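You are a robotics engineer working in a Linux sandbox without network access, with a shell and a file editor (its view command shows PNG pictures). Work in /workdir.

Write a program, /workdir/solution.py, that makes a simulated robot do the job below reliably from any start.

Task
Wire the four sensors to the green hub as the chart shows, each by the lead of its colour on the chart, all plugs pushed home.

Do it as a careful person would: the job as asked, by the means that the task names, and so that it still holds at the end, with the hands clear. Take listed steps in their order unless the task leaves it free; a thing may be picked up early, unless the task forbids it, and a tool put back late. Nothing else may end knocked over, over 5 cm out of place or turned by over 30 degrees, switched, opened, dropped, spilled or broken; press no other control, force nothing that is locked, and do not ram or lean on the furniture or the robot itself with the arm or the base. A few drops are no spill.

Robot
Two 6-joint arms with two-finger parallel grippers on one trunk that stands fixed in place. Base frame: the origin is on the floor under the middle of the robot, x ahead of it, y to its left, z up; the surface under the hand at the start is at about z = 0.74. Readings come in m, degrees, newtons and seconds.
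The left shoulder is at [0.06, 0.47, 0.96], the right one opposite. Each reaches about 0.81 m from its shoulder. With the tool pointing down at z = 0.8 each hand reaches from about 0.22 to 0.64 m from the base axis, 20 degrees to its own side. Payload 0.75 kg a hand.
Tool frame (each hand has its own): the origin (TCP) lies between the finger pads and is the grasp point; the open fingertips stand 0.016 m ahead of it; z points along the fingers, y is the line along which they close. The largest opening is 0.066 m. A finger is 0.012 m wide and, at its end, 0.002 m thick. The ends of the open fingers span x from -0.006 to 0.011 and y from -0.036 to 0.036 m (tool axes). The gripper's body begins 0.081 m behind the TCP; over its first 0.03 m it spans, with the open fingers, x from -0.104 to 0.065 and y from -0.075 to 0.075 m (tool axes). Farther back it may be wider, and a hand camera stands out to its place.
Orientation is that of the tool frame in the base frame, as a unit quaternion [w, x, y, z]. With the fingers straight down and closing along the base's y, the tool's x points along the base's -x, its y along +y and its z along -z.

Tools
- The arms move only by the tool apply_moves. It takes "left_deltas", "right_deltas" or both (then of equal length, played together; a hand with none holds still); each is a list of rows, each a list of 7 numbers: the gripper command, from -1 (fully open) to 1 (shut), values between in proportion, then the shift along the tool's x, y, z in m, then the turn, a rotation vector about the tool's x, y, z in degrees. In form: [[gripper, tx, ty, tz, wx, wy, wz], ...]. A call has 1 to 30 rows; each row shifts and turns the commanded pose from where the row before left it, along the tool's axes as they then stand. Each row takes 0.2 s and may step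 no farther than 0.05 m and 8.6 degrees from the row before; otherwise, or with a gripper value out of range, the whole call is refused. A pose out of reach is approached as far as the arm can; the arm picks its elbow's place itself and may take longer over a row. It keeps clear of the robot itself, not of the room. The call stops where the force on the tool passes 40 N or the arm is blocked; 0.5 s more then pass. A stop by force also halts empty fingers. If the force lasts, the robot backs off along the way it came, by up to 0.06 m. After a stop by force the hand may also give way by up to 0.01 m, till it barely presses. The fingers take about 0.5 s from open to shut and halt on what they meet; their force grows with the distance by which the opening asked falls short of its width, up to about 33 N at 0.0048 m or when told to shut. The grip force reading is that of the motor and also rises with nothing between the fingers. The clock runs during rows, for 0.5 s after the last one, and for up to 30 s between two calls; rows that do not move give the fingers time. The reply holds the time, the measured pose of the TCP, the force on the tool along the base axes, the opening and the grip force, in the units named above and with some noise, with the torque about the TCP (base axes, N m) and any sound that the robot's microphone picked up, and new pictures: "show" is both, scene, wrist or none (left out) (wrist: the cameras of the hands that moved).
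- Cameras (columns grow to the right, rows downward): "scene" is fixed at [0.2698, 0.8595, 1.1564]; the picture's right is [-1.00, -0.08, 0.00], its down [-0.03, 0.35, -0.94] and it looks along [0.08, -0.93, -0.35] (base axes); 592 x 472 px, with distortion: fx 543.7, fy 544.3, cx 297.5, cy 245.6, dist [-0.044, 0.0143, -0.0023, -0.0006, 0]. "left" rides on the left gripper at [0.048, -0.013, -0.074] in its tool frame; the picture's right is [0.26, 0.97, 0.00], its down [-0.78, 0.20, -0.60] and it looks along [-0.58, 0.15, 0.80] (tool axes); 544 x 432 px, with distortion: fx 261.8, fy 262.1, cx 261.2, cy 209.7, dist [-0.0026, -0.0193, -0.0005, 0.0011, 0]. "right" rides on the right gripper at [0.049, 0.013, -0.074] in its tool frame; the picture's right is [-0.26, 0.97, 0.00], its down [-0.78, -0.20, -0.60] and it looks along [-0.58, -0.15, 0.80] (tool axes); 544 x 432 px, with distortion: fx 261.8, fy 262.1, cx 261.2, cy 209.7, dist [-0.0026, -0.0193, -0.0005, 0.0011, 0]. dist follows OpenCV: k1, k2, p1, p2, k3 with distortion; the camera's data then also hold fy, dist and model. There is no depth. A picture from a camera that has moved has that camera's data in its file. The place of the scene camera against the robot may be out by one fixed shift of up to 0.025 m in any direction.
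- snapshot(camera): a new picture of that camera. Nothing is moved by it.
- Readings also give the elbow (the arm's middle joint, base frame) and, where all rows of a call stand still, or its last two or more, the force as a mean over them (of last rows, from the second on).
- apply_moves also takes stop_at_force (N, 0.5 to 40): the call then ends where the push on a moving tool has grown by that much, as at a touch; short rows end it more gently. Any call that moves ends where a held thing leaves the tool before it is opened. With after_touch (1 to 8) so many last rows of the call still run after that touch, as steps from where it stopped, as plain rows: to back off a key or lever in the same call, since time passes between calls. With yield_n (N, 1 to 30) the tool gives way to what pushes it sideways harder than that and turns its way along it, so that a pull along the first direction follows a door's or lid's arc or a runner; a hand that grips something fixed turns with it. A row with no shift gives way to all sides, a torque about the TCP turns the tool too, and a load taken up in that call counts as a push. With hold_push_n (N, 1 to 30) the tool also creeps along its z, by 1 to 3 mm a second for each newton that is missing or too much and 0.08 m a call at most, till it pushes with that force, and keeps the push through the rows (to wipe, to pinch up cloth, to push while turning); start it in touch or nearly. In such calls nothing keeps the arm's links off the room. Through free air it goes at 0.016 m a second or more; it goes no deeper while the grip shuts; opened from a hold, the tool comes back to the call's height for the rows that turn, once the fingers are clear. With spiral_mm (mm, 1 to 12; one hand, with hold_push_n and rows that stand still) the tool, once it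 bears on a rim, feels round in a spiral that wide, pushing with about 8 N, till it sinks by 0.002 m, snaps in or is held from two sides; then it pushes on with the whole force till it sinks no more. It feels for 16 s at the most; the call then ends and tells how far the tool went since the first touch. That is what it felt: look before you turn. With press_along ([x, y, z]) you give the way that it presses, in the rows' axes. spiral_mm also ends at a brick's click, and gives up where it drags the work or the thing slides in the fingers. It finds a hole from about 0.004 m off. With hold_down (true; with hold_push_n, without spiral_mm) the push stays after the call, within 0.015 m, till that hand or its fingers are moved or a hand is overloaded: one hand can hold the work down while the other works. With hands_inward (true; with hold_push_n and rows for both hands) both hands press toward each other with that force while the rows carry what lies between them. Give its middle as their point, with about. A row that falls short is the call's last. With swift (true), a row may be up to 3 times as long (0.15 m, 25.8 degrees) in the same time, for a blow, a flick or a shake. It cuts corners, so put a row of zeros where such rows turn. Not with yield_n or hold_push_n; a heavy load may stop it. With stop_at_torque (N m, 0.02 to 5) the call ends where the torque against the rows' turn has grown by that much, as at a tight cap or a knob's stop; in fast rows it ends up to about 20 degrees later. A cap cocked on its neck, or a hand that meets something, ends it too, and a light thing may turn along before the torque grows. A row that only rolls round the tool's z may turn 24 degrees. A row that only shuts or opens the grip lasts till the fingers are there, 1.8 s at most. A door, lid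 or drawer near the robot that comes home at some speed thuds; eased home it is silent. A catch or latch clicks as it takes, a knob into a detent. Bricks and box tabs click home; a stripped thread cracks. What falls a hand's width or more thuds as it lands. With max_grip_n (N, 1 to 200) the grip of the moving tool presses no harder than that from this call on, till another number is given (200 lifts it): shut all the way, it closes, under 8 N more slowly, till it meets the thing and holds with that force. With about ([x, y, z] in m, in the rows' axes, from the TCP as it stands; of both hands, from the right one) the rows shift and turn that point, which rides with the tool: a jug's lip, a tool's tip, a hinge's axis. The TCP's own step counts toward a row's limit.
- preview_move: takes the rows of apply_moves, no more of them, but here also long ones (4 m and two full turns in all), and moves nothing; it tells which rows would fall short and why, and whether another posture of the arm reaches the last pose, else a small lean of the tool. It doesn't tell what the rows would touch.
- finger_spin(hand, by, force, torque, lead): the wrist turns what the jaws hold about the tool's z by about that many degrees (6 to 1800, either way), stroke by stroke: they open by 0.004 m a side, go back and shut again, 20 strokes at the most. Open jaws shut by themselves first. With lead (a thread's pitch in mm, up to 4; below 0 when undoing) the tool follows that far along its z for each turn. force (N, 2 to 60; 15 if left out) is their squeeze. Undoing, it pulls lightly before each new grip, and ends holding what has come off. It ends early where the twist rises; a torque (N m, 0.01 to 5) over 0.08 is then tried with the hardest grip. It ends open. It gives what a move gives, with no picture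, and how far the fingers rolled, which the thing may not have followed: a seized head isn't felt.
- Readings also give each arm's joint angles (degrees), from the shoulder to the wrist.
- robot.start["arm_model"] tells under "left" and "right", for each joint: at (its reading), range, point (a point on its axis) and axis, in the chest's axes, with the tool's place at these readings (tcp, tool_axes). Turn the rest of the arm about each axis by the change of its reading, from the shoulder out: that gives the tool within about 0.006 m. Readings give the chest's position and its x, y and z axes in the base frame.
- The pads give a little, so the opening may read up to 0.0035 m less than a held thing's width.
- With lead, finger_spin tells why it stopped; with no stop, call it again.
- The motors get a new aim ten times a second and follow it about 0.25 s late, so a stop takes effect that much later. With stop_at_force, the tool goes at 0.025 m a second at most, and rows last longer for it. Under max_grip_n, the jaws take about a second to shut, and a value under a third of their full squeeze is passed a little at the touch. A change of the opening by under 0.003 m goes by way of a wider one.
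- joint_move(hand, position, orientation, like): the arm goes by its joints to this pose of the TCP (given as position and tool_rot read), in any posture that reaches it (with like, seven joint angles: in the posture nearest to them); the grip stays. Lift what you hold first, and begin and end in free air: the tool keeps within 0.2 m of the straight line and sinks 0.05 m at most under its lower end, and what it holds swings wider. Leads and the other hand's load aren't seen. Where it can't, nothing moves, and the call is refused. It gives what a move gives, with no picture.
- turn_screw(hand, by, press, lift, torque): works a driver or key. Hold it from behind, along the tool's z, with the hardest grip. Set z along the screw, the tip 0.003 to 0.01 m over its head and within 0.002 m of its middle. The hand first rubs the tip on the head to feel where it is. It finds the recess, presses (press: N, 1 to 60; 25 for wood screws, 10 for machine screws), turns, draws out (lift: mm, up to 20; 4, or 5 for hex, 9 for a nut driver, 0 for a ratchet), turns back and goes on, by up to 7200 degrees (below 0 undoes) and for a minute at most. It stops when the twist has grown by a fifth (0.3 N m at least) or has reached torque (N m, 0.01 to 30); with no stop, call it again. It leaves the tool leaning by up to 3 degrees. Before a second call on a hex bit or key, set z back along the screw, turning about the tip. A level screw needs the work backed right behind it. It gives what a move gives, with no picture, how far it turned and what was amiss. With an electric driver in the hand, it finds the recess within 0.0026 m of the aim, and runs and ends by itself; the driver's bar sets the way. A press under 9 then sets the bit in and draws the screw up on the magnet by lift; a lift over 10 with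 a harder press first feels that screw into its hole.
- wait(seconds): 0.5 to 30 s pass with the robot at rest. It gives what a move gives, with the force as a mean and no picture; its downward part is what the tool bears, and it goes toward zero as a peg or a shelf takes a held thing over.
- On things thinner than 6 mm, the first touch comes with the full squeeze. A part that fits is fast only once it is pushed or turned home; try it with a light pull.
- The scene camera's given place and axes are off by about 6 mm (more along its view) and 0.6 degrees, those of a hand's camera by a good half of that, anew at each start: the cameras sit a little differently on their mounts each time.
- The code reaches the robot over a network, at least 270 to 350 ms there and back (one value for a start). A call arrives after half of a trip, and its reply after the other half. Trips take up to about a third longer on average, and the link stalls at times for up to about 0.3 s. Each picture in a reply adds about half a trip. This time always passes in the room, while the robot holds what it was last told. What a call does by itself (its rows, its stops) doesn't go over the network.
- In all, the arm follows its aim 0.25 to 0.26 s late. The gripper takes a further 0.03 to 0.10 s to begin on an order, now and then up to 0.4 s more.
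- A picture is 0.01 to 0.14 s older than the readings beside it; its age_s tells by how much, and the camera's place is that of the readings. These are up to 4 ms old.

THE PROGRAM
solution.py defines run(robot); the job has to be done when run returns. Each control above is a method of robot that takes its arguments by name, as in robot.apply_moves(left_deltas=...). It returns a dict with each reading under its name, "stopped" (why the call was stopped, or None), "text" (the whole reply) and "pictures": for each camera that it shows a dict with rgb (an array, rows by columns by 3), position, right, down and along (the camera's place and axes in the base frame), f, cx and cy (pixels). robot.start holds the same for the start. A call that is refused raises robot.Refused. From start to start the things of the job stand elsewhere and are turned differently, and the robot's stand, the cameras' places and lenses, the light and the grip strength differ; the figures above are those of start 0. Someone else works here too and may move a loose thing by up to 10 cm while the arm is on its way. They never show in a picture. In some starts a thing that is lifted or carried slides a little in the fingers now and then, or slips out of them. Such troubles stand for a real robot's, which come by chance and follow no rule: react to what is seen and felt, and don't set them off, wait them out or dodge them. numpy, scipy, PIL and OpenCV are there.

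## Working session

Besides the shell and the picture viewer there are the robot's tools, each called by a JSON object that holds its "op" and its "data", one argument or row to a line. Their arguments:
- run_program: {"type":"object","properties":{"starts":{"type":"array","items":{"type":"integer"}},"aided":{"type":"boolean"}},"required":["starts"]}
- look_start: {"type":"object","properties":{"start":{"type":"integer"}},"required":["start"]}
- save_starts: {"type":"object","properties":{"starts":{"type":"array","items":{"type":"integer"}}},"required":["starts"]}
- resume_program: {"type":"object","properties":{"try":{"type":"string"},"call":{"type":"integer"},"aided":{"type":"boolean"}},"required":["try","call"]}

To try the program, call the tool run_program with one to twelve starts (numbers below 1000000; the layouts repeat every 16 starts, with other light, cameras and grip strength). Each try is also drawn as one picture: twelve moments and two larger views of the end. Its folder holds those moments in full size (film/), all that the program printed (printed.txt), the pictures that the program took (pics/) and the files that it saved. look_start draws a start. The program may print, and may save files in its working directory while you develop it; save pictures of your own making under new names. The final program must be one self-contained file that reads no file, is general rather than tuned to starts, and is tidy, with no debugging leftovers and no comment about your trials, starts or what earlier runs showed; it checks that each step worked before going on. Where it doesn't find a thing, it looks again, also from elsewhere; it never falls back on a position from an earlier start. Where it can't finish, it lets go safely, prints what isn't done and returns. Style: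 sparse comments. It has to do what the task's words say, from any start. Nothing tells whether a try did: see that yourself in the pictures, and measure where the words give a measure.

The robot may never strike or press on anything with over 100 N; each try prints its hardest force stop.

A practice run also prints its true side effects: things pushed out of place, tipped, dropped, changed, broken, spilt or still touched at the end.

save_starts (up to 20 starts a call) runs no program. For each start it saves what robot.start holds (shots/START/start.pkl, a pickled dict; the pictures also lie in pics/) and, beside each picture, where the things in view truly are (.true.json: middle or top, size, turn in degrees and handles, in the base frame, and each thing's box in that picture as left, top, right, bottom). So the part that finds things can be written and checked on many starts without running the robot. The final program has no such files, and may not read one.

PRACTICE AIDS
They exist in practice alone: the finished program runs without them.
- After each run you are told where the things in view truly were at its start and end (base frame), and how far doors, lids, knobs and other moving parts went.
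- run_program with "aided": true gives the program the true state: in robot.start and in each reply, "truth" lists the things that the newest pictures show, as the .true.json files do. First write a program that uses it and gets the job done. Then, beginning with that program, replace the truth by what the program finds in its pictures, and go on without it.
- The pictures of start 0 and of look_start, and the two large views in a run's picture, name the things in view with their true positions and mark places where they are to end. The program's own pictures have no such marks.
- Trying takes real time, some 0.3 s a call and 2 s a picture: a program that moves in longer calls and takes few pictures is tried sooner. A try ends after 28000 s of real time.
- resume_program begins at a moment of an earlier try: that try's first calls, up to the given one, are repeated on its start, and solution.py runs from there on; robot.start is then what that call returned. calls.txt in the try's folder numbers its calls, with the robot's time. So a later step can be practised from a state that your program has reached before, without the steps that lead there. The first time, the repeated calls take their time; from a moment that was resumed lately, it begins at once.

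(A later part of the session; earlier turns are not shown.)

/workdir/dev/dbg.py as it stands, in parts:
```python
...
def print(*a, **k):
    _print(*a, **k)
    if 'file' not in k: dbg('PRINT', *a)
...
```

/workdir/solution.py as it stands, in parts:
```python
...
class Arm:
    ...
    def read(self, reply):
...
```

{"op": "run_program", "data": {
  "starts": [132,133,134,135,136,137,138,139]
}}

```text
start 132: the program ran to its end; ended at 1258 s after 447 calls; force stops 1, the hardest at 40 N; side effects: none; picture: runs/037_start132/film.png
truly, at the start (base frame, m): pink lead middle [0.269, 0.104, 0.743]; pink plug middle [0.284, -0.032, 0.747], turned -163.0 degrees; pink plug middle [0.33, -0.018, 0.747], turned -163.0 degrees; teal lead middle [0.413, -0.321, 0.744]; teal plug middle [0.409, -0.187, 0.747], turned 173.0 degrees; teal plug middle [0.454, -0.189, 0.748], turned 168.0 degrees; yellow lead middle [0.395, 0.178, 0.743]; yellow plug middle [0.395, 0.042, 0.748], turned 17.0 degrees; yellow plug middle [0.442, 0.05, 0.748], turned 11.0 degrees; black lead middle [0.354, -0.363, 0.744]; black plug middle [0.311, -0.229, 0.747], turned 9.0 degrees; black plug middle [0.361, -0.232, 0.747], turned 10.0 degrees; wiring chart middle [0.745, -0.188, 0.873], turned -99.0 degrees
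truly, at the end (base frame, m): pink lead middle [0.385, 0.083, 0.761]; pink plug middle [0.504, -0.038, 0.782], turned -93.0 degrees; pink plug middle [0.504, 0.195, 0.782], turned -92.0 degrees; teal lead middle [0.431, -0.071, 0.774]; teal plug middle [0.504, 0.094, 0.782], turned 91.0 degrees; teal plug middle [0.504, -0.123, 0.781], turned 87.0 degrees; yellow lead middle [0.387, -0.095, 0.762]; yellow plug middle [0.504, -0.215, 0.782], turned -87.0 degrees; yellow plug middle [0.504, 0.003, 0.782], turned 92.0 degrees; black lead middle [0.429, -0.159, 0.773]; black plug middle [0.504, -0.081, 0.783], turned 94.0 degrees; black plug middle [0.504, -0.315, 0.782], turned -90.0 degrees; address label middle [0.572, 0.49, 0.815], turned -90.0 degrees; trial cell middle [0.399, -0.604, 0.756], turned -90.0 degrees; brown mailer right inner wall middle [0.459, 0.591, 0.741], turned to -0.0 degrees (shut 90.0, open 0.0); trial cell middle [0.399, -0.646, 0.756], turned -90.0 degrees
truly, parts that move: sliding gripper head slides from 0 (shut) to 149 (open) mm: 0 at the start, 0 to 0 on the way, 0 at the end; brown mailer right inner wall turns from 90 (shut) to 0 (open) degrees: -0 at the start, -0 to -0 on the way, -0 at the end; brown mailer right wall top turns from 90 (shut) to 0 (open) degrees: -0 at the start, -0 to -0 on the way, -0 at the end; brown mailer right front ear turns from 90 (shut) to 0 (open) degrees: -0 at the start, -0 to -0 on the way, -0 at the end
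a cable lies across the yellow plug
the yellow cable is not where it was seen
the black plug is no longer where it was seen
All eight plugs are home.

start 133: the program ran to its end; ended at 1173 s after 384 calls; force stops 0; side effects: none; picture: runs/037_start133/film.png
truly, at the start (base frame, m): pink lead middle [0.257, 0.22, 0.738]; pink plug middle [0.293, 0.088, 0.747], turned -153.0 degrees; pink plug middle [0.336, 0.11, 0.747], turned -153.0 degrees; teal lead middle [0.472, -0.337, 0.743]; teal plug middle [0.416, -0.213, 0.748], turned -164.0 degrees; teal plug middle [0.462, -0.2, 0.748], turned 16.0 degrees; yellow lead middle [0.375, 0.14, 0.743]; yellow plug middle [0.411, 0.008, 0.748], turned 33.0 degrees; yellow plug middle [0.454, 0.029, 0.748], turned 26.0 degrees; black lead middle [0.276, -0.269, 0.743]; black plug middle [0.28, -0.133, 0.748], turned -12.0 degrees; black plug middle [0.327, -0.143, 0.748], turned -5.0 degrees
truly, at the end (base frame, m): pink lead middle [0.431, 0.074, 0.777]; pink plug middle [0.504, -0.039, 0.783], turned -63.0 degrees; pink plug middle [0.504, 0.195, 0.782], turned -90.0 degrees; teal lead middle [0.444, 0.026, 0.77]; teal plug middle [0.504, 0.094, 0.782], turned 92.0 degrees; teal plug middle [0.504, -0.122, 0.782], turned 85.0 degrees; yellow lead middle [0.383, -0.105, 0.759]; yellow plug middle [0.504, -0.215, 0.782], turned 93.0 degrees; yellow plug middle [0.504, 0.004, 0.781], turned 94.0 degrees; black lead middle [0.385, -0.197, 0.762]; black plug middle [0.504, -0.081, 0.782], turned 175.0 degrees; black plug middle [0.504, -0.315, 0.782], turned 94.0 degrees; trial cell middle [0.399, -0.604, 0.756], turned -90.0 degrees; address label middle [0.572, 0.49, 0.815],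 turned -90.0 degrees; brown mailer right inner wall middle [0.459, 0.591, 0.741], turned to -0.0 degrees (shut 90.0, open 0.0); trial cell middle [0.399, -0.646, 0.756], turned -90.0 degrees
truly, parts that move: sliding gripper head slides from 0 (shut) to 149 (open) mm: 0 at the start, 0 to 0 on the way, 0 at the end; brown mailer right inner wall turns from 90 (shut) to 0 (open) degrees: -0 at the start, -0 to -0 on the way, -0 at the end; brown mailer right wall top turns from 90 (shut) to 0 (open) degrees: -0 at the start, -0 to -0 on the way, -0 at the end; brown mailer right front ear turns from 90 (shut) to 0 (open) degrees: -0 at the start, -0 to -0 on the way, -0 at the end
the pink plug is no longer where it was seen
All eight plugs are home.

start 134: the program ran to its end; ended at 1370 s after 485 calls; force stops 0; side effects: none; picture: runs/037_start134/film.png
truly, at the start (base frame, m): pink lead middle [0.322, 0.168, 0.743]; pink plug middle [0.291, 0.035, 0.748], turned 177.0 degrees; pink plug middle [0.339, 0.033, 0.748], turned -1.0 degrees; teal lead middle [0.481, -0.26, 0.746]; teal plug middle [0.431, -0.137, 0.748], turned -163.0 degrees; teal plug middle [0.476, -0.122, 0.748], turned 18.0 degrees; yellow lead middle [0.466, 0.158, 0.743]; yellow plug middle [0.398, 0.043, 0.748], turned -24.0 degrees; yellow plug middle [0.441, 0.023, 0.748], turned -25.0 degrees; black lead middle [0.395, -0.291, 0.743]; black plug middle [0.306, -0.187, 0.748], turned -150.0 degrees; black plug middle [0.348, -0.163, 0.748], turned -151.0 degrees
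truly, at the end (base frame, m): pink lead middle [0.385, 0.128, 0.762]; pink plug middle [0.504, 0.011, 0.782], turned -92.0 degrees; pink plug middle [0.504, 0.245, 0.782], turned 103.0 degrees; teal lead middle [0.383, 0.046, 0.762]; teal plug middle [0.504, 0.146, 0.782], turned 90.0 degrees; teal plug middle [0.504, -0.074, 0.782], turned 86.0 degrees; yellow lead middle [0.402, -0.032, 0.764]; yellow plug middle [0.504, -0.164, 0.782], turned 89.0 degrees; yellow plug middle [0.504, 0.053, 0.782], turned 92.0 degrees; black lead middle [0.385, -0.148, 0.763]; black plug middle [0.504, -0.031, 0.782], turned -94.0 degrees; black plug middle [0.504, -0.265, 0.782], turned 86.0 degrees; trial cell middle [0.399, -0.554, 0.756], turned -90.0 degrees; trial cell middle [0.399, -0.596, 0.756], turned -90.0 degrees; sliding gripper head middle [0.555, -0.568, 0.828], slid to 0.0 (shut 0.0, open 0.149); round lot divider middle [0.399, -0.638, 0.756], turned -90.0 degrees
truly, parts that move: sliding gripper head slides from 0 (shut) to 149 (open) mm: 0 at the start, 0 to 0 on the way, 0 at the end; brown mailer right inner wall turns from 90 (shut) to 0 (open) degrees: -0 at the start, -0 to -0 on the way, -0 at the end; brown mailer right wall top turns from 90 (shut) to 0 (open) degrees: -0 at the start, -0 to -0 on the way, -0 at the end
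the pink plug is no longer where it was seen
the teal plug is no longer where it was seen
the black plug is no longer where it was seen
a cable lies across the pink plug
the fingers did not close on the pink plug alone
the fingers did not close on the pink plug alone
All eight plugs are home.

start 135: the program ran to its end; ended at 1427 s after 483 calls; force stops 0; side effects: none; picture: runs/037_start135/film.png
truly, at the start (base frame, m): pink lead middle [0.32, 0.261, 0.743]; pink plug middle [0.293, 0.127, 0.748], turned 178.0 degrees; pink plug middle [0.341, 0.126, 0.748], turned 1.0 degrees; teal lead middle [0.404, -0.107, 0.743]; teal plug middle [0.397, 0.029, 0.748], turned 172.0 degrees; teal plug middle [0.444, 0.025, 0.748], turned 165.0 degrees; yellow lead middle [0.468, 0.238, 0.743]; yellow plug middle [0.408, 0.117, 0.748], turned -17.0 degrees; yellow plug middle [0.454, 0.102, 0.748], turned -18.0 degrees; black lead middle [0.362, -0.219, 0.744]; black plug middle [0.313, -0.09, 0.748], turned 13.0 degrees; black plug middle [0.365, -0.083, 0.748], turned -18.0 degrees
truly, at the end (base frame, m): pink lead middle [0.385, 0.227, 0.764]; pink plug middle [0.504, 0.111, 0.782], turned -81.0 degrees; pink plug middle [0.504, 0.345, 0.782], turned -76.0 degrees; teal lead middle [0.429, 0.122, 0.773]; teal plug middle [0.504, 0.027, 0.782], turned -87.0 degrees; teal plug middle [0.504, 0.244, 0.782], turned 70.0 degrees; yellow lead middle [0.383, 0.045, 0.762]; yellow plug middle [0.504, -0.065, 0.782], turned -90.0 degrees; yellow plug middle [0.504, 0.153, 0.782], turned 90.0 degrees; black lead middle [0.393, -0.032, 0.76]; black plug middle [0.504, 0.07, 0.781], turned -86.0 degrees; black plug middle [0.504, -0.166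, 0.782], turned -91.0 degrees; trial cell middle [0.399, -0.454, 0.756], turned -90.0 degrees; trial cell middle [0.399, -0.496, 0.756], turned -90.0 degrees; round lot divider middle [0.399, -0.538, 0.756], turned -90.0 degrees; sliding gripper head middle [0.555, -0.468, 0.828], slid to 0.0 (shut 0.0, open 0.149)
truly, parts that move: sliding gripper head slides from 0 (shut) to 149 (open) mm: 0 at the start, 0 to 0 on the way, 0 at the end
the teal plug is no longer where it was seen
a cable lies across the teal plug
the yellow plug is no longer where it was seen
a cable lies across the yellow plug
the fingers do not hold the yellow cable alone
the pink plug is no longer where it was seen
the pink cable cannot be gripped
All eight plugs are home.

start 136: the program ran to its end; ended at 952 s after 345 calls; force stops 0; side effects: none; picture: runs/037_start136/film.png
truly, at the start (base frame, m): pink lead middle [0.331, 0.275, 0.743]; pink plug middle [0.291, 0.144, 0.748], turned 173.0 degrees; pink plug middle [0.339, 0.139, 0.748], turned -5.0 degrees; teal lead middle [0.458, -0.249, 0.743]; teal plug middle [0.435, -0.115, 0.748], turned 179.0 degrees; teal plug middle [0.483, -0.115, 0.748], turned 1.0 degrees; yellow lead middle [0.451, 0.168, 0.743]; yellow plug middle [0.363, 0.065, 0.748], turned -31.0 degrees; yellow plug middle [0.404, 0.039, 0.748], turned -32.0 degrees; black lead middle [0.331, -0.229, 0.743]; black plug middle [0.281, -0.102, 0.748], turned -169.0 degrees; black plug middle [0.328, -0.093, 0.748], turned -170.0 degrees
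truly, at the end (base frame, m): pink lead middle [0.385, 0.18, 0.762]; pink plug middle [0.504, 0.061, 0.782], turned -90.0 degrees; pink plug middle [0.504, 0.295, 0.782], turned -91.0 degrees; teal lead middle [0.385, 0.071, 0.764]; teal plug middle [0.504, 0.195, 0.783], turned -98.0 degrees; teal plug middle [0.504, -0.023, 0.782], turned 93.0 degrees; yellow lead middle [0.393, 0.014, 0.766]; yellow plug middle [0.503, -0.114, 0.782], turned -24.0 degrees; yellow plug middle [0.504, 0.104, 0.783], turned 77.0 degrees; black lead middle [0.385, -0.1, 0.762]; black plug middle [0.504, 0.018, 0.782], turned 95.0 degrees; black plug middle [0.504, -0.216, 0.783], turned 98.0 degrees; trial cell middle [0.399, -0.504, 0.756], turned -90.0 degrees; trial cell middle [0.399, -0.546, 0.756], turned -90.0 degrees; round lot divider middle [0.399, -0.588, 0.756], turned -90.0 degrees; sliding gripper head middle [0.555, -0.518, 0.828], slid to 0.0 (shut 0.0, open 0.149)
truly, parts that move: sliding gripper head slides from 0 (shut) to 149 (open) mm: 0 at the start, 0 to 0 on the way, 0 at the end; brown mailer right inner wall turns from 90 (shut) to 0 (open) degrees: -0 at the start, -0 to -0 on the way, -0 at the end
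the left hand was stopped: out of reach
All eight plugs are home.

start 137: the program ran to its end; ended at 1325 s after 472 calls; force stops 2, the hardest at 40 N; side effects: none; picture: runs/037_start137/film.png
truly, at the start (base frame, m): pink lead middle [0.279, 0.183, 0.743]; pink plug middle [0.301, 0.048, 0.748], turned -161.0 degrees; pink plug middle [0.346, 0.064, 0.748], turned -173.0 degrees; teal lead middle [0.458, -0.12, 0.743]; teal plug middle [0.437, 0.014, 0.748], turned 179.0 degrees; teal plug middle [0.484, 0.014, 0.748], turned 1.0 degrees; yellow lead middle [0.468, 0.292, 0.743]; yellow plug middle [0.403, 0.175, 0.748], turned -22.0 degrees; yellow plug middle [0.447, 0.156, 0.748], turned -23.0 degrees; black lead middle [0.39, -0.14, 0.743]; black plug middle [0.353, -0.009, 0.748], turned -175.0 degrees; black plug middle [0.401, -0.004, 0.748], turned -176.0 degrees; wiring chart middle [0.748, 0.044, 0.873], turned -97.0 degrees
truly, at the end (base frame, m): pink lead middle [0.385, 0.178, 0.761]; pink plug middle [0.504, 0.061, 0.782], turned 99.0 degrees; pink plug middle [0.504, 0.295, 0.782], turned 90.0 degrees; teal lead middle [0.411, 0.084, 0.781]; teal plug middle [0.504, 0.195, 0.782], turned -88.0 degrees; teal plug middle [0.504, -0.024, 0.781], turned -82.0 degrees; yellow lead middle [0.456, 0.008, 0.777]; yellow plug middle [0.504, -0.115, 0.782], turned -89.0 degrees; yellow plug middle [0.504, 0.102, 0.781], turned -146.0 degrees; black lead middle [0.386, -0.097, 0.762]; black plug middle [0.504, 0.02, 0.782], turned -93.0 degrees; black plug middle [0.504, -0.215, 0.782], turned 93.0 degrees; trial cell middle [0.399, -0.504, 0.756], turned -90.0 degrees; trial cell middle [0.399, -0.546, 0.756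], turned -90.0 degrees; round lot divider middle [0.399, -0.588, 0.756], turned -90.0 degrees; sliding gripper head middle [0.555, -0.518, 0.828], slid to 0.0 (shut 0.0, open 0.149)
truly, parts that move: sliding gripper head slides from 0 (shut) to 149 (open) mm: 0 at the start, 0 to 0 on the way, 0 at the end; brown mailer right inner wall turns from 90 (shut) to 0 (open) degrees: -0 at the start, -0 to -0 on the way, -0 at the end
the fingers do not hold the teal cable alone
the left hand was stopped: stopped in row 12 (left hand): the force on the tool passed its limit at 40 N (the readings are from after the stop); the commanded pose is now the measured one
a cable lies across the black plug
All eight plugs are home.

start 138: the program ran to its end; ended at 1104 s after 409 calls; force stops 1, the hardest at 40 N; side effects: none; picture: runs/037_start138/film.png
truly, at the start (base frame, m): pink lead middle [0.333, 0.222, 0.743]; pink plug middle [0.307, 0.088, 0.748], turned 179.0 degrees; pink plug middle [0.355, 0.087, 0.748], turned 1.0 degrees; teal lead middle [0.426, -0.108, 0.743]; teal plug middle [0.388, 0.023, 0.748], turned -172.0 degrees; teal plug middle [0.438, 0.029, 0.748], turned 2.0 degrees; yellow lead middle [0.422, 0.285, 0.743]; yellow plug middle [0.401, 0.15, 0.748], turned 8.0 degrees; yellow plug middle [0.449, 0.151, 0.748], turned 2.0 degrees; black lead middle [0.333, -0.133, 0.743]; black plug middle [0.284, -0.001, 0.748], turned -166.0 degrees; black plug middle [0.334, -0.001, 0.748], turned -169.0 degrees
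truly, at the end (base frame, m): pink lead middle [0.385, 0.176, 0.762]; pink plug middle [0.504, 0.061, 0.782], turned 92.0 degrees; pink plug middle [0.504, 0.295, 0.782], turned 91.0 degrees; teal lead middle [0.386, 0.063, 0.759]; teal plug middle [0.504, 0.194, 0.782], turned -81.0 degrees; teal plug middle [0.504, -0.024, 0.782], turned 93.0 degrees; yellow lead middle [0.39, 0.014, 0.76]; yellow plug middle [0.504, -0.116, 0.782], turned 89.0 degrees; yellow plug middle [0.504, 0.104, 0.782], turned -43.0 degrees; black lead middle [0.401, -0.098, 0.769]; black plug middle [0.504, -0.215, 0.782], turned -87.0 degrees; black plug middle [0.504, 0.019, 0.782], turned 92.0 degrees; trial cell middle [0.399, -0.504, 0.756], turned -90.0 degrees; trial cell middle [0.399, -0.546, 0.756], turned -90.0 degrees; round lot divider middle [0.399, -0.588, 0.756], turned -90.0 degrees; sliding gripper head middle [0.555, -0.518, 0.828], slid to 0.0 (shut 0.0, open 0.149)
truly, parts that move: sliding gripper head slides from 0 (shut) to 149 (open) mm: 0 at the start, 0 to 0 on the way, 0 at the end; brown mailer right inner wall turns from 90 (shut) to 0 (open) degrees: -0 at the start, -0 to -0 on the way, -0 at the end
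the fingers did not close on the pink plug alone
the black plug is no longer where it was seen
the fingers did not close on the black plug alone
All eight plugs are home.

start 139: the program ran to its end; ended at 1483 s after 478 calls; force stops 0; side effects: none; picture: runs/037_start139/film.png
truly, at the start (base frame, m): pink lead middle [0.375, 0.071, 0.744]; pink plug middle [0.295, -0.042, 0.748], turned 155.0 degrees; pink plug middle [0.34, -0.059, 0.747], turned 159.0 degrees; teal lead middle [0.403, -0.377, 0.743]; teal plug middle [0.404, -0.24, 0.748], turned 169.0 degrees; teal plug middle [0.451, -0.249, 0.748], turned -6.0 degrees; yellow lead middle [0.449, 0.144, 0.745]; yellow plug middle [0.438, 0.011, 0.747], turned 4.0 degrees; yellow plug middle [0.478, 0.01, 0.747], turned 4.0 degrees; black lead middle [0.413, -0.268, 0.744]; black plug middle [0.407, -0.156, 0.748], turned -156.0 degrees; black plug middle [0.451, -0.136, 0.748], turned -159.0 degrees; sliding gripper head middle [0.555, -0.668, 0.828], slid to 0.0 (shut 0.0, open 0.149); wiring chart middle [0.767, -0.177, 0.873], turned -103.0 degrees; trial cell middle [0.399, -0.654, 0.756], turned -90.0 degrees
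truly, at the end (base frame, m): pink lead middle [0.393, 0.002, 0.764]; pink plug middle [0.504, -0.089, 0.782], turned 92.0 degrees; pink plug middle [0.504, 0.145, 0.782], turned -92.0 degrees; teal lead middle [0.411, -0.098, 0.766]; teal plug middle [0.504, 0.044, 0.782], turned -91.0 degrees; teal plug middle [0.504, -0.173, 0.781], turned 65.0 degrees; yellow lead middle [0.383, -0.157, 0.76]; yellow plug middle [0.504, -0.265, 0.782], turned 91.0 degrees; yellow plug middle [0.504, -0.047, 0.782], turned 87.0 degrees; black lead middle [0.404, -0.208, 0.762]; black plug middle [0.504, -0.131, 0.782], turned 91.0 degrees; black plug middle [0.504, -0.365, 0.782], turned 82.0 degrees; address label middle [0.572, 0.44, 0.815], turned -90.0 degrees; brown mailer right inner wall middle [0.459, 0.541, 0.741], turned to -0.0 degrees (shut 90.0, open 0.0); brown mailer right wall top middle [0.459, 0.575, 0.741], turned to -0.0 degrees (shut 90.0, open 0.0); brown mailer right front ear middle [0.377, 0.622, 0.741], turned to -0.0 degrees (shut 90.0, open 0.0)
truly, parts that move: sliding gripper head slides from 0 (shut) to 149 (open) mm: 0 at the start, 0 to 0 on the way, 0 at the end; brown mailer right inner wall turns from 90 (shut) to 0 (open) degrees: -0 at the start, -0 to -0 on the way, -0 at the end; brown mailer right wall top turns from 90 (shut) to 0 (open) degrees: -0 at the start, -0 to -0 on the way, -0 at the end; brown mailer right front ear turns from 90 (shut) to 0 (open) degrees: -0 at the start, -0 to -0 on the way, -0 at the end
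the teal plug is no longer where it was seen
the teal cable is not where it was seen
the black plug is not in its socket
the yellow plug is no longer where it was seen
the fingers did not close on the yellow plug alone
the fingers do not hold the yellow cable alone
All eight plugs are home.
```

```bash
cd /workdir && md5sum solution.py /tmp/final_v4.py
```

```text
5c09a9a77c9e35d907efb4033d986988  solution.py
5c09a9a77c9e35d907efb4033d986988  /tmp/final_v4.py
```

{"op": "run_program", "data": {
  "starts": [140,141,142,143,144,145,146,147]
}}

```text
start 140: the program ran to its end; ended at 936 s after 325 calls; force stops 0; side effects: none; picture: runs/038_start140/film.png
truly, at the start (base frame, m): pink lead middle [0.271, 0.283, 0.743]; pink plug middle [0.294, 0.148, 0.747], turned -160.0 degrees; pink plug middle [0.339, 0.165, 0.747], turned -160.0 degrees; teal lead middle [0.359, -0.193, 0.744]; teal plug middle [0.403, -0.063, 0.748], turned -25.0 degrees; teal plug middle [0.443, -0.086, 0.747], turned -29.0 degrees; yellow lead middle [0.462, 0.186, 0.743]; yellow plug middle [0.387, 0.074, 0.748], turned -26.0 degrees; yellow plug middle [0.43, 0.052, 0.748], turned -27.0 degrees; black lead middle [0.309, -0.205, 0.744]; black plug middle [0.278, -0.07, 0.748], turned -178.0 degrees; black plug middle [0.322, -0.072, 0.748], turned -176.0 degrees; trial cell middle [0.399, -0.554, 0.756], turned -90.0 degrees; sliding gripper head middle [0.555, -0.568, 0.828], slid to 0.0 (shut 0.0, open 0.149); wiring chart middle [0.755, 0.029, 0.873], turned -84.0 degrees
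truly, at the end (base frame, m): pink lead middle [0.385, 0.127, 0.76]; pink plug middle [0.504, 0.011, 0.782], turned 93.0 degrees; pink plug middle [0.504, 0.245, 0.782], turned -92.0 degrees; teal lead middle [0.416, -0.01, 0.77]; teal plug middle [0.504, 0.144, 0.782], turned -88.0 degrees; teal plug middle [0.504, -0.073, 0.782], turned -90.0 degrees; yellow lead middle [0.39, -0.072, 0.768]; yellow plug middle [0.504, -0.164, 0.782], turned 88.0 degrees; yellow plug middle [0.504, 0.052, 0.782], turned 96.0 degrees; black lead middle [0.387, -0.135, 0.762]; black plug middle [0.504, -0.032, 0.782], turned 93.0 degrees; black plug middle [0.504, -0.265, 0.782], turned 90.0 degrees; trial cell middle [0.399, -0.554, 0.756], turned -90.0 degrees; trial cell middle [0.399, -0.596, 0.756], turned -90.0 degrees; sliding gripper head middle [0.555, -0.568, 0.828], slid to 0.0 (shut 0.0, open 0.149); round lot divider middle [0.399, -0.638, 0.756], turned -90.0 degrees
truly, parts that move: sliding gripper head slides from 0 (shut) to 149 (open) mm: 0 at the start, 0 to 0 on the way, 0 at the end; brown mailer right inner wall turns from 90 (shut) to 0 (open) degrees: -0 at the start, -0 to -0 on the way, -0 at the end; brown mailer right front ear turns from 90 (shut) to 0 (open) degrees: -0 at the start, -0 to -0 on the way, -0 at the end; brown mailer right outer wall turns from 90 (shut) to 0 (open) degrees: -0 at the start, -0 to -0 on the way, -0 at the end
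All eight plugs are home.

start 141: the program ran to its end; ended at 1204 s after 422 calls; force stops 1, the hardest at 40 N; side effects: none; picture: runs/038_start141/film.png
truly, at the start (base frame, m): pink lead middle [0.267, 0.176, 0.742]; pink plug middle [0.291, 0.042, 0.747], turned -159.0 degrees; pink plug middle [0.336, 0.059, 0.747], turned -159.0 degrees; teal lead middle [0.382, -0.235, 0.743]; teal plug middle [0.4, -0.099, 0.748], turned 162.0 degrees; teal plug middle [0.445, -0.114, 0.748], turned -17.0 degrees; yellow lead middle [0.484, 0.207, 0.743]; yellow plug middle [0.427, 0.1, 0.748], turned -38.0 degrees; yellow plug middle [0.465, 0.07, 0.748], turned -37.0 degrees; black lead middle [0.381, -0.165, 0.747]; black plug middle [0.3, -0.06, 0.748], turned -145.0 degrees; black plug middle [0.34, -0.033, 0.748], turned -145.0 degrees; wiring chart middle [0.753, -0.091, 0.873], turned -90.0 degrees
truly, at the end (base frame, m): pink lead middle [0.443, 0.064, 0.777]; pink plug middle [0.504, 0.012, 0.782], turned 90.0 degrees; pink plug middle [0.504, 0.244, 0.782], turned -91.0 degrees; teal lead middle [0.382, 0.034, 0.762]; teal plug middle [0.504, 0.145, 0.782], turned 92.0 degrees; teal plug middle [0.504, -0.073, 0.781], turned 38.0 degrees; yellow lead middle [0.44, -0.069, 0.772]; yellow plug middle [0.504, -0.164, 0.782], turned -91.0 degrees; yellow plug middle [0.504, 0.053, 0.782], turned 89.0 degrees; black lead middle [0.424, -0.131, 0.791]; black plug middle [0.504, -0.031, 0.782], turned 90.0 degrees; black plug middle [0.504, -0.264, 0.782], turned 75.0 degrees; trial cell middle [0.399, -0.554, 0.756], turned -90.0 degrees; trial cell middle [0.399, -0.596, 0.756], turned -90.0 degrees; sliding gripper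 head middle [0.555, -0.568, 0.828], slid to 0.0 (shut 0.0, open 0.149); address label middle [0.572, 0.54, 0.815], turned -90.0 degrees
truly, parts that move: sliding gripper head slides from 0 (shut) to 149 (open) mm: 0 at the start, 0 to 0 on the way, 0 at the end; brown mailer right inner wall turns from 90 (shut) to 0 (open) degrees: -0 at the start, -0 to -0 on the way, -0 at the end; brown mailer right front ear turns from 90 (shut) to 0 (open) degrees: -0 at the start, -0 to -0 on the way, -0 at the end; brown mailer right wall top turns from 90 (shut) to 0 (open) degrees: -0 at the start, -0 to -0 on the way, -0 at the end
a cable lies across the yellow plug
the right hand was stopped: stopped in row 5 (right hand): the force on the tool passed its limit at 40 N (the readings are from after the stop); the commanded pose is now the measured one
the yellow plug does not sit well in the fingers
the yellow plug cannot reach its socket as it is held
the black plug is no longer where it was seen
All eight plugs are home.

start 142: the program ran to its end; ended at 1067 s after 370 calls; force stops 1, the hardest at 40 N; side effects: none; picture: runs/038_start142/film.png
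truly, at the start (base frame, m): pink lead middle [0.297, 0.186, 0.743]; pink plug middle [0.276, 0.051, 0.748], turned -179.0 degrees; pink plug middle [0.324, 0.052, 0.748], turned 3.0 degrees; teal lead middle [0.462, -0.186, 0.743]; teal plug middle [0.396, -0.07, 0.748], turned -157.0 degrees; teal plug middle [0.44, -0.051, 0.748], turned 25.0 degrees; yellow lead middle [0.42, 0.273, 0.743]; yellow plug middle [0.431, 0.137, 0.748], turned 21.0 degrees; yellow plug middle [0.477, 0.149, 0.748], turned 15.0 degrees; black lead middle [0.369, -0.287, 0.743]; black plug middle [0.289, -0.177, 0.748], turned -155.0 degrees; black plug middle [0.332, -0.156, 0.748], turned -155.0 degrees
truly, at the end (base frame, m): pink lead middle [0.386, 0.121, 0.76]; pink plug middle [0.504, 0.011, 0.782], turned 93.0 degrees; pink plug middle [0.504, 0.245, 0.782], turned -101.0 degrees; teal lead middle [0.388, 0.012, 0.769]; teal plug middle [0.504, 0.146, 0.782], turned 90.0 degrees; teal plug middle [0.504, -0.074, 0.782], turned 94.0 degrees; yellow lead middle [0.387, -0.039, 0.763]; yellow plug middle [0.504, -0.165, 0.782], turned -89.0 degrees; yellow plug middle [0.504, 0.053, 0.782], turned 92.0 degrees; black lead middle [0.385, -0.147, 0.763]; black plug middle [0.504, -0.031, 0.783], turned 101.0 degrees; black plug middle [0.505, -0.265, 0.782], turned 90.0 degrees; trial cell middle [0.399, -0.554, 0.756], turned -90.0 degrees; trial cell middle [0.399, -0.596, 0.756], turned -90.0 degrees; sliding gripper head middle [0.555, -0.568, 0.828], slid to 0.0 (shut 0.0, open 0.149); round lot divider middle [0.399, -0.638, 0.756], turned -90.0 degrees
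truly, parts that move: sliding gripper head slides from 0 (shut) to 149 (open) mm: 0 at the start, 0 to 0 on the way, 0 at the end; brown mailer right inner wall turns from 90 (shut) to 0 (open) degrees: -0 at the start, -0 to -0 on the way, -0 at the end; brown mailer right front ear turns from 90 (shut) to 0 (open) degrees: -0 at the start, -0 to -0 on the way, -0 at the end; brown mailer right outer wall turns from 90 (shut) to 0 (open) degrees: -0 at the start, -0 to -0 on the way, -0 at the end
the black plug is no longer where it was seen
the black plug is no longer where it was seen
the yellow cable is not where it was seen
the left hand was stopped: stopped in row 6 (left hand): the force on the tool passed its limit at 40 N (the readings are from after the stop); the commanded pose is now the measured one
All eight plugs are home.

start 143: the program ran to its end; ended at 972 s after 351 calls; force stops 0; side effects: none; picture: runs/038_start143/film.png
truly, at the start (base frame, m): pink lead middle [0.346, 0.176, 0.745]; pink plug middle [0.308, 0.045, 0.748], turned 167.0 degrees; pink plug middle [0.331, 0.046, 0.747], turned 164.0 degrees; teal lead middle [0.474, -0.175, 0.743]; teal plug middle [0.408, -0.062, 0.748], turned -149.0 degrees; teal plug middle [0.449, -0.038, 0.748], turned 31.0 degrees; yellow lead middle [0.377, 0.181, 0.744]; yellow plug middle [0.443, 0.061, 0.748], turned -141.0 degrees; yellow plug middle [0.455, 0.076, 0.748], turned 25.0 degrees; black lead middle [0.279, -0.218, 0.743]; black plug middle [0.298, -0.083, 0.748], turned -18.0 degrees; black plug middle [0.344, -0.097, 0.748], turned -15.0 degrees
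truly, at the end (base frame, m): pink lead middle [0.387, 0.114, 0.762]; pink plug middle [0.504, 0.012, 0.782], turned 84.0 degrees; pink plug middle [0.504, 0.245, 0.782], turned -90.0 degrees; teal lead middle [0.391, 0.051, 0.765]; teal plug middle [0.504, 0.145, 0.782], turned -86.0 degrees; teal plug middle [0.504, -0.074, 0.782], turned 93.0 degrees; yellow lead middle [0.4, -0.022, 0.766]; yellow plug middle [0.504, -0.164, 0.782], turned -91.0 degrees; yellow plug middle [0.504, 0.053, 0.782], turned -70.0 degrees; black lead middle [0.405, -0.11, 0.772]; black plug middle [0.504, -0.031, 0.782], turned 95.0 degrees; black plug middle [0.504, -0.265, 0.782], turned -101.0 degrees; trial cell middle [0.399, -0.554, 0.756], turned -90.0 degrees; trial cell middle [0.399, -0.596, 0.756], turned -90.0 degrees; address label middle [0.572, 0.54, 0.815], turned -90.0 degrees; sliding gripper head middle [0.555, -0.568, 0.828], slid to 0.0 (shut 0.0, open 0.149)
truly, parts that move: sliding gripper head slides from 0 (shut) to 149 (open) mm: 0 at the start, 0 to 0 on the way, 0 at the end; brown mailer right inner wall turns from 90 (shut) to 0 (open) degrees: -0 at the start, -0 to -0 on the way, -0 at the end; brown mailer right wall top turns from 90 (shut) to 0 (open) degrees: -0 at the start, -0 to -0 on the way, -0 at the end
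the black plug is no longer where it was seen
the pink plug is no longer where it was seen
All eight plugs are home.

start 144: the program ran to its end; ended at 1216 s after 426 calls; force stops 0; side effects: none; picture: runs/038_start144/film.png
truly, at the start (base frame, m): pink lead middle [0.291, 0.34, 0.743]; pink plug middle [0.3, 0.205, 0.748], turned -167.0 degrees; pink plug middle [0.346, 0.216, 0.748], turned 26.0 degrees; teal lead middle [0.475, -0.113, 0.743]; teal plug middle [0.409, -0.006, 0.748], turned -143.0 degrees; teal plug middle [0.447, 0.023, 0.748], turned 38.0 degrees; yellow lead middle [0.375, 0.243, 0.743]; yellow plug middle [0.384, 0.107, 0.748], turned 16.0 degrees; yellow plug middle [0.43, 0.119, 0.748], turned 15.0 degrees; black lead middle [0.263, -0.176, 0.742]; black plug middle [0.305, -0.046, 0.747], turned -28.0 degrees; black plug middle [0.347, -0.069, 0.747], turned -28.0 degrees; address label middle [0.572, 0.64, 0.815], turned -90.0 degrees; label feeder middle [0.62, 0.64, 0.777], turned -90.0 degrees
truly, at the end (base frame, m): pink lead middle [0.389, 0.231, 0.763]; pink plug middle [0.504, 0.112, 0.783], turned -76.0 degrees; pink plug middle [0.504, 0.345, 0.782], turned -87.0 degrees; teal lead middle [0.384, 0.145, 0.759]; teal plug middle [0.504, 0.245, 0.782], turned -87.0 degrees; teal plug middle [0.504, 0.028, 0.782], turned -90.0 degrees; yellow lead middle [0.385, 0.059, 0.763]; yellow plug middle [0.504, -0.065, 0.782], turned 91.0 degrees; yellow plug middle [0.504, 0.153, 0.782], turned 94.0 degrees; black lead middle [0.385, -0.048, 0.762]; black plug middle [0.504, 0.069, 0.783], turned 118.0 degrees; black plug middle [0.504, -0.165, 0.782], turned -91.0 degrees; trial cell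 middle [0.399, -0.454, 0.756], turned -90.0 degrees; trial cell middle [0.399, -0.496, 0.756], turned -90.0 degrees; round lot divider middle [0.399, -0.538, 0.756], turned -90.0 degrees; sliding gripper head middle [0.555, -0.468, 0.828], slid to 0.0 (shut 0.0, open 0.149)
truly, parts that move: sliding gripper head slides from 0 (shut) to 149 (open) mm: 0 at the start, 0 to 0 on the way, 0 at the end
the fingers did not close on the pink plug alone
a cable lies across the pink plug
the pink plug is no longer where it was seen
the fingers did not close on the yellow plug alone
the left hand was stopped: stopped in row 7 (left hand): the held thing left the tool; the commanded pose is now the measured one
the yellow plug is no longer where it was seen
the fingers do not hold the yellow cable alone
the fingers did not close on the yellow plug alone
All eight plugs are home.

start 145: the program ran to its end; ended at 1030 s after 363 calls; force stops 0; side effects: none; picture: runs/038_start145/film.png
truly, at the start (base frame, m): pink lead middle [0.302, 0.199, 0.743]; pink plug middle [0.303, 0.062, 0.748], turned -170.0 degrees; pink plug middle [0.35, 0.071, 0.748], turned 13.0 degrees; teal lead middle [0.463, -0.201, 0.743]; teal plug middle [0.396, -0.083, 0.748], turned -159.0 degrees; teal plug middle [0.44, -0.066, 0.748], turned 22.0 degrees; yellow lead middle [0.401, 0.147, 0.743]; yellow plug middle [0.408, 0.011, 0.748], turned 20.0 degrees; yellow plug middle [0.455, 0.022, 0.748], turned 14.0 degrees; black lead middle [0.288, -0.264, 0.743]; black plug middle [0.295, -0.128, 0.748], turned 166.0 degrees; black plug middle [0.342, -0.139, 0.748], turned 165.0 degrees; sliding gripper head middle [0.555, -0.618, 0.828], slid to 0.0 (shut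 0.0, open 0.149); trial cell middle [0.399, -0.604, 0.756], turned -90.0 degrees
truly, at the end (base frame, m): pink lead middle [0.385, 0.078, 0.761]; pink plug middle [0.504, -0.039, 0.782], turned -78.0 degrees; pink plug middle [0.504, 0.195, 0.781], turned -128.0 degrees; teal lead middle [0.382, -0.015, 0.76]; teal plug middle [0.504, 0.094, 0.781], turned 82.0 degrees; teal plug middle [0.504, -0.123, 0.782], turned 86.0 degrees; yellow lead middle [0.383, -0.106, 0.761]; yellow plug middle [0.504, -0.215, 0.782], turned 88.0 degrees; yellow plug middle [0.504, 0.003, 0.782], turned -90.0 degrees; black lead middle [0.385, -0.198, 0.763]; black plug middle [0.504, -0.081, 0.783], turned -100.0 degrees; black plug middle [0.504, -0.315, 0.782], turned -93.0 degrees; trial cell middle [0.399, -0.604, 0.756], turned -90.0 degrees; address label middle [0.572, 0.49, 0.815], turned -90.0 degrees; brown mailer right inner wall middle [0.459, 0.591, 0.741], turned to -0.0 degrees (shut 90.0, open 0.0); trial cell middle [0.399, -0.646, 0.756], turned -90.0 degrees
truly, parts that move: sliding gripper head slides from 0 (shut) to 149 (open) mm: 0 at the start, 0 to 0 on the way, 0 at the end; brown mailer right inner wall turns from 90 (shut) to 0 (open) degrees: -0 at the start, -0 to -0 on the way, -0 at the end; brown mailer right wall top turns from 90 (shut) to 0 (open) degrees: -0 at the start, -0 to -0 on the way, -0 at the end; brown mailer right front ear turns from 90 (shut) to 0 (open) degrees: -0 at the start, -0 to -0 on the way, -0 at the end
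the black plug is no longer where it was seen
the pink plug is no longer where it was seen
a cable lies across the pink plug
All eight plugs are home.

start 146: the program ran to its end; ended at 888 s after 325 calls; force stops 0; side effects: none; picture: runs/038_start146/film.png
truly, at the start (base frame, m): pink lead middle [0.356, 0.376, 0.743]; pink plug middle [0.318, 0.245, 0.748], turned 173.0 degrees; pink plug middle [0.366, 0.24, 0.748], turned 11.0 degrees; teal lead middle [0.426, -0.122, 0.743]; teal plug middle [0.42, 0.015, 0.748], turned 170.0 degrees; teal plug middle [0.468, 0.006, 0.748], turned -9.0 degrees; yellow lead middle [0.406, 0.265, 0.743]; yellow plug middle [0.406, 0.125, 0.748], turned 26.0 degrees; yellow plug middle [0.45, 0.146, 0.748], turned 26.0 degrees; black lead middle [0.337, -0.115, 0.743]; black plug middle [0.293, 0.013, 0.748], turned -170.0 degrees; black plug middle [0.34, 0.023, 0.748], turned 11.0 degrees
truly, at the end (base frame, m): pink lead middle [0.385, 0.226, 0.768]; pink plug middle [0.504, 0.112, 0.783], turned -83.0 degrees; pink plug middle [0.504, 0.345, 0.782], turned -89.0 degrees; teal lead middle [0.383, 0.138, 0.759]; teal plug middle [0.504, 0.245, 0.782], turned 94.0 degrees; teal plug middle [0.504, 0.028, 0.782], turned -95.0 degrees; yellow lead middle [0.384, 0.055, 0.761]; yellow plug middle [0.504, -0.065, 0.782], turned -85.0 degrees; yellow plug middle [0.504, 0.153, 0.782], turned 88.0 degrees; black lead middle [0.405, -0.048, 0.764]; black plug middle [0.504, -0.165, 0.782], turned -114.0 degrees; black plug middle [0.504, 0.069, 0.782], turned 95.0 degrees; trial cell middle [0.399, -0.454, 0.756], turned -90.0 degrees; trial cell middle [0.399, -0.496, 0.756], turned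 -90.0 degrees; round lot divider middle [0.399, -0.538, 0.756], turned -90.0 degrees; sliding gripper head middle [0.555, -0.468, 0.828], slid to 0.0 (shut 0.0, open 0.149)
truly, parts that move: sliding gripper head slides from 0 (shut) to 149 (open) mm: 0 at the start, 0 to 0 on the way, 0 at the end
the black plug is no longer where it was seen
the fingers did not close on the yellow plug alone
All eight plugs are home.

start 147: the program ran to its end; ended at 960 s after 339 calls; force stops 0; side effects: none; picture: runs/038_start147/film.png
truly, at the start (base frame, m): pink lead middle [0.296, 0.275, 0.743]; pink plug middle [0.268, 0.141, 0.748], turned 178.0 degrees; pink plug middle [0.317, 0.14, 0.748], turned 1.0 degrees; teal lead middle [0.361, -0.243, 0.743]; teal plug middle [0.34, -0.108, 0.748], turned 178.0 degrees; teal plug middle [0.388, -0.109, 0.748], turned 0.0 degrees; yellow lead middle [0.382, 0.14, 0.746]; yellow plug middle [0.325, 0.028, 0.748], turned -25.0 degrees; yellow plug middle [0.366, 0.002, 0.748], turned -29.0 degrees; black lead middle [0.28, -0.153, 0.743]; black plug middle [0.215, -0.033, 0.748], turned -162.0 degrees; black plug middle [0.261, -0.018, 0.748], turned -163.0 degrees; wiring chart middle [0.693, -0.045, 0.873], turned -81.0 degrees; sliding gripper head middle [0.455, -0.618, 0.828], slid to 0.0 (shut 0.0, open 0.149)
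truly, at the end (base frame, m): pink lead middle [0.285, 0.077, 0.764]; pink plug middle [0.404, -0.039, 0.783], turned -52.0 degrees; pink plug middle [0.404, 0.195, 0.782], turned -109.0 degrees; teal lead middle [0.291, -0.039, 0.764]; teal plug middle [0.404, 0.094, 0.782], turned 91.0 degrees; teal plug middle [0.404, -0.123, 0.782], turned 89.0 degrees; yellow lead middle [0.284, -0.092, 0.765]; yellow plug middle [0.404, -0.215, 0.782], turned 90.0 degrees; yellow plug middle [0.404, 0.003, 0.781], turned 93.0 degrees; black lead middle [0.285, -0.198, 0.761]; black plug middle [0.404, -0.081, 0.783], turned -122.0 degrees; black plug middle [0.404, -0.315, 0.781], turned -74.0 degrees; address label middle [0.472, 0.49, 0.815], turned -90.0 degrees; trial cell middle [0.299, -0.604, 0.756], turned -90.0 degrees; label feeder middle [0.52, 0.49, 0.777], turned -90.0 degrees; sliding gripper head middle [0.455, -0.618, 0.828], slid to 0.0 (shut 0.0, open 0.149)
truly, parts that move: sliding gripper head slides from 0 (shut) to 149 (open) mm: 0 at the start, 0 to 0 on the way, 0 at the end; brown mailer right inner wall turns from 90 (shut) to 0 (open) degrees: -0 at the start, -0 to -0 on the way, -0 at the end; brown mailer right outer wall turns from 90 (shut) to 0 (open) degrees: -0 at the start, -0 to -0 on the way, -0 at the end; brown mailer right wall top turns from 90 (shut) to 0 (open) degrees: -0 at the start, -0 to -0 on the way, -0 at the end
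the fingers did not close on the pink plug alone
the fingers did not close on the pink plug alone
All eight plugs are home.
```

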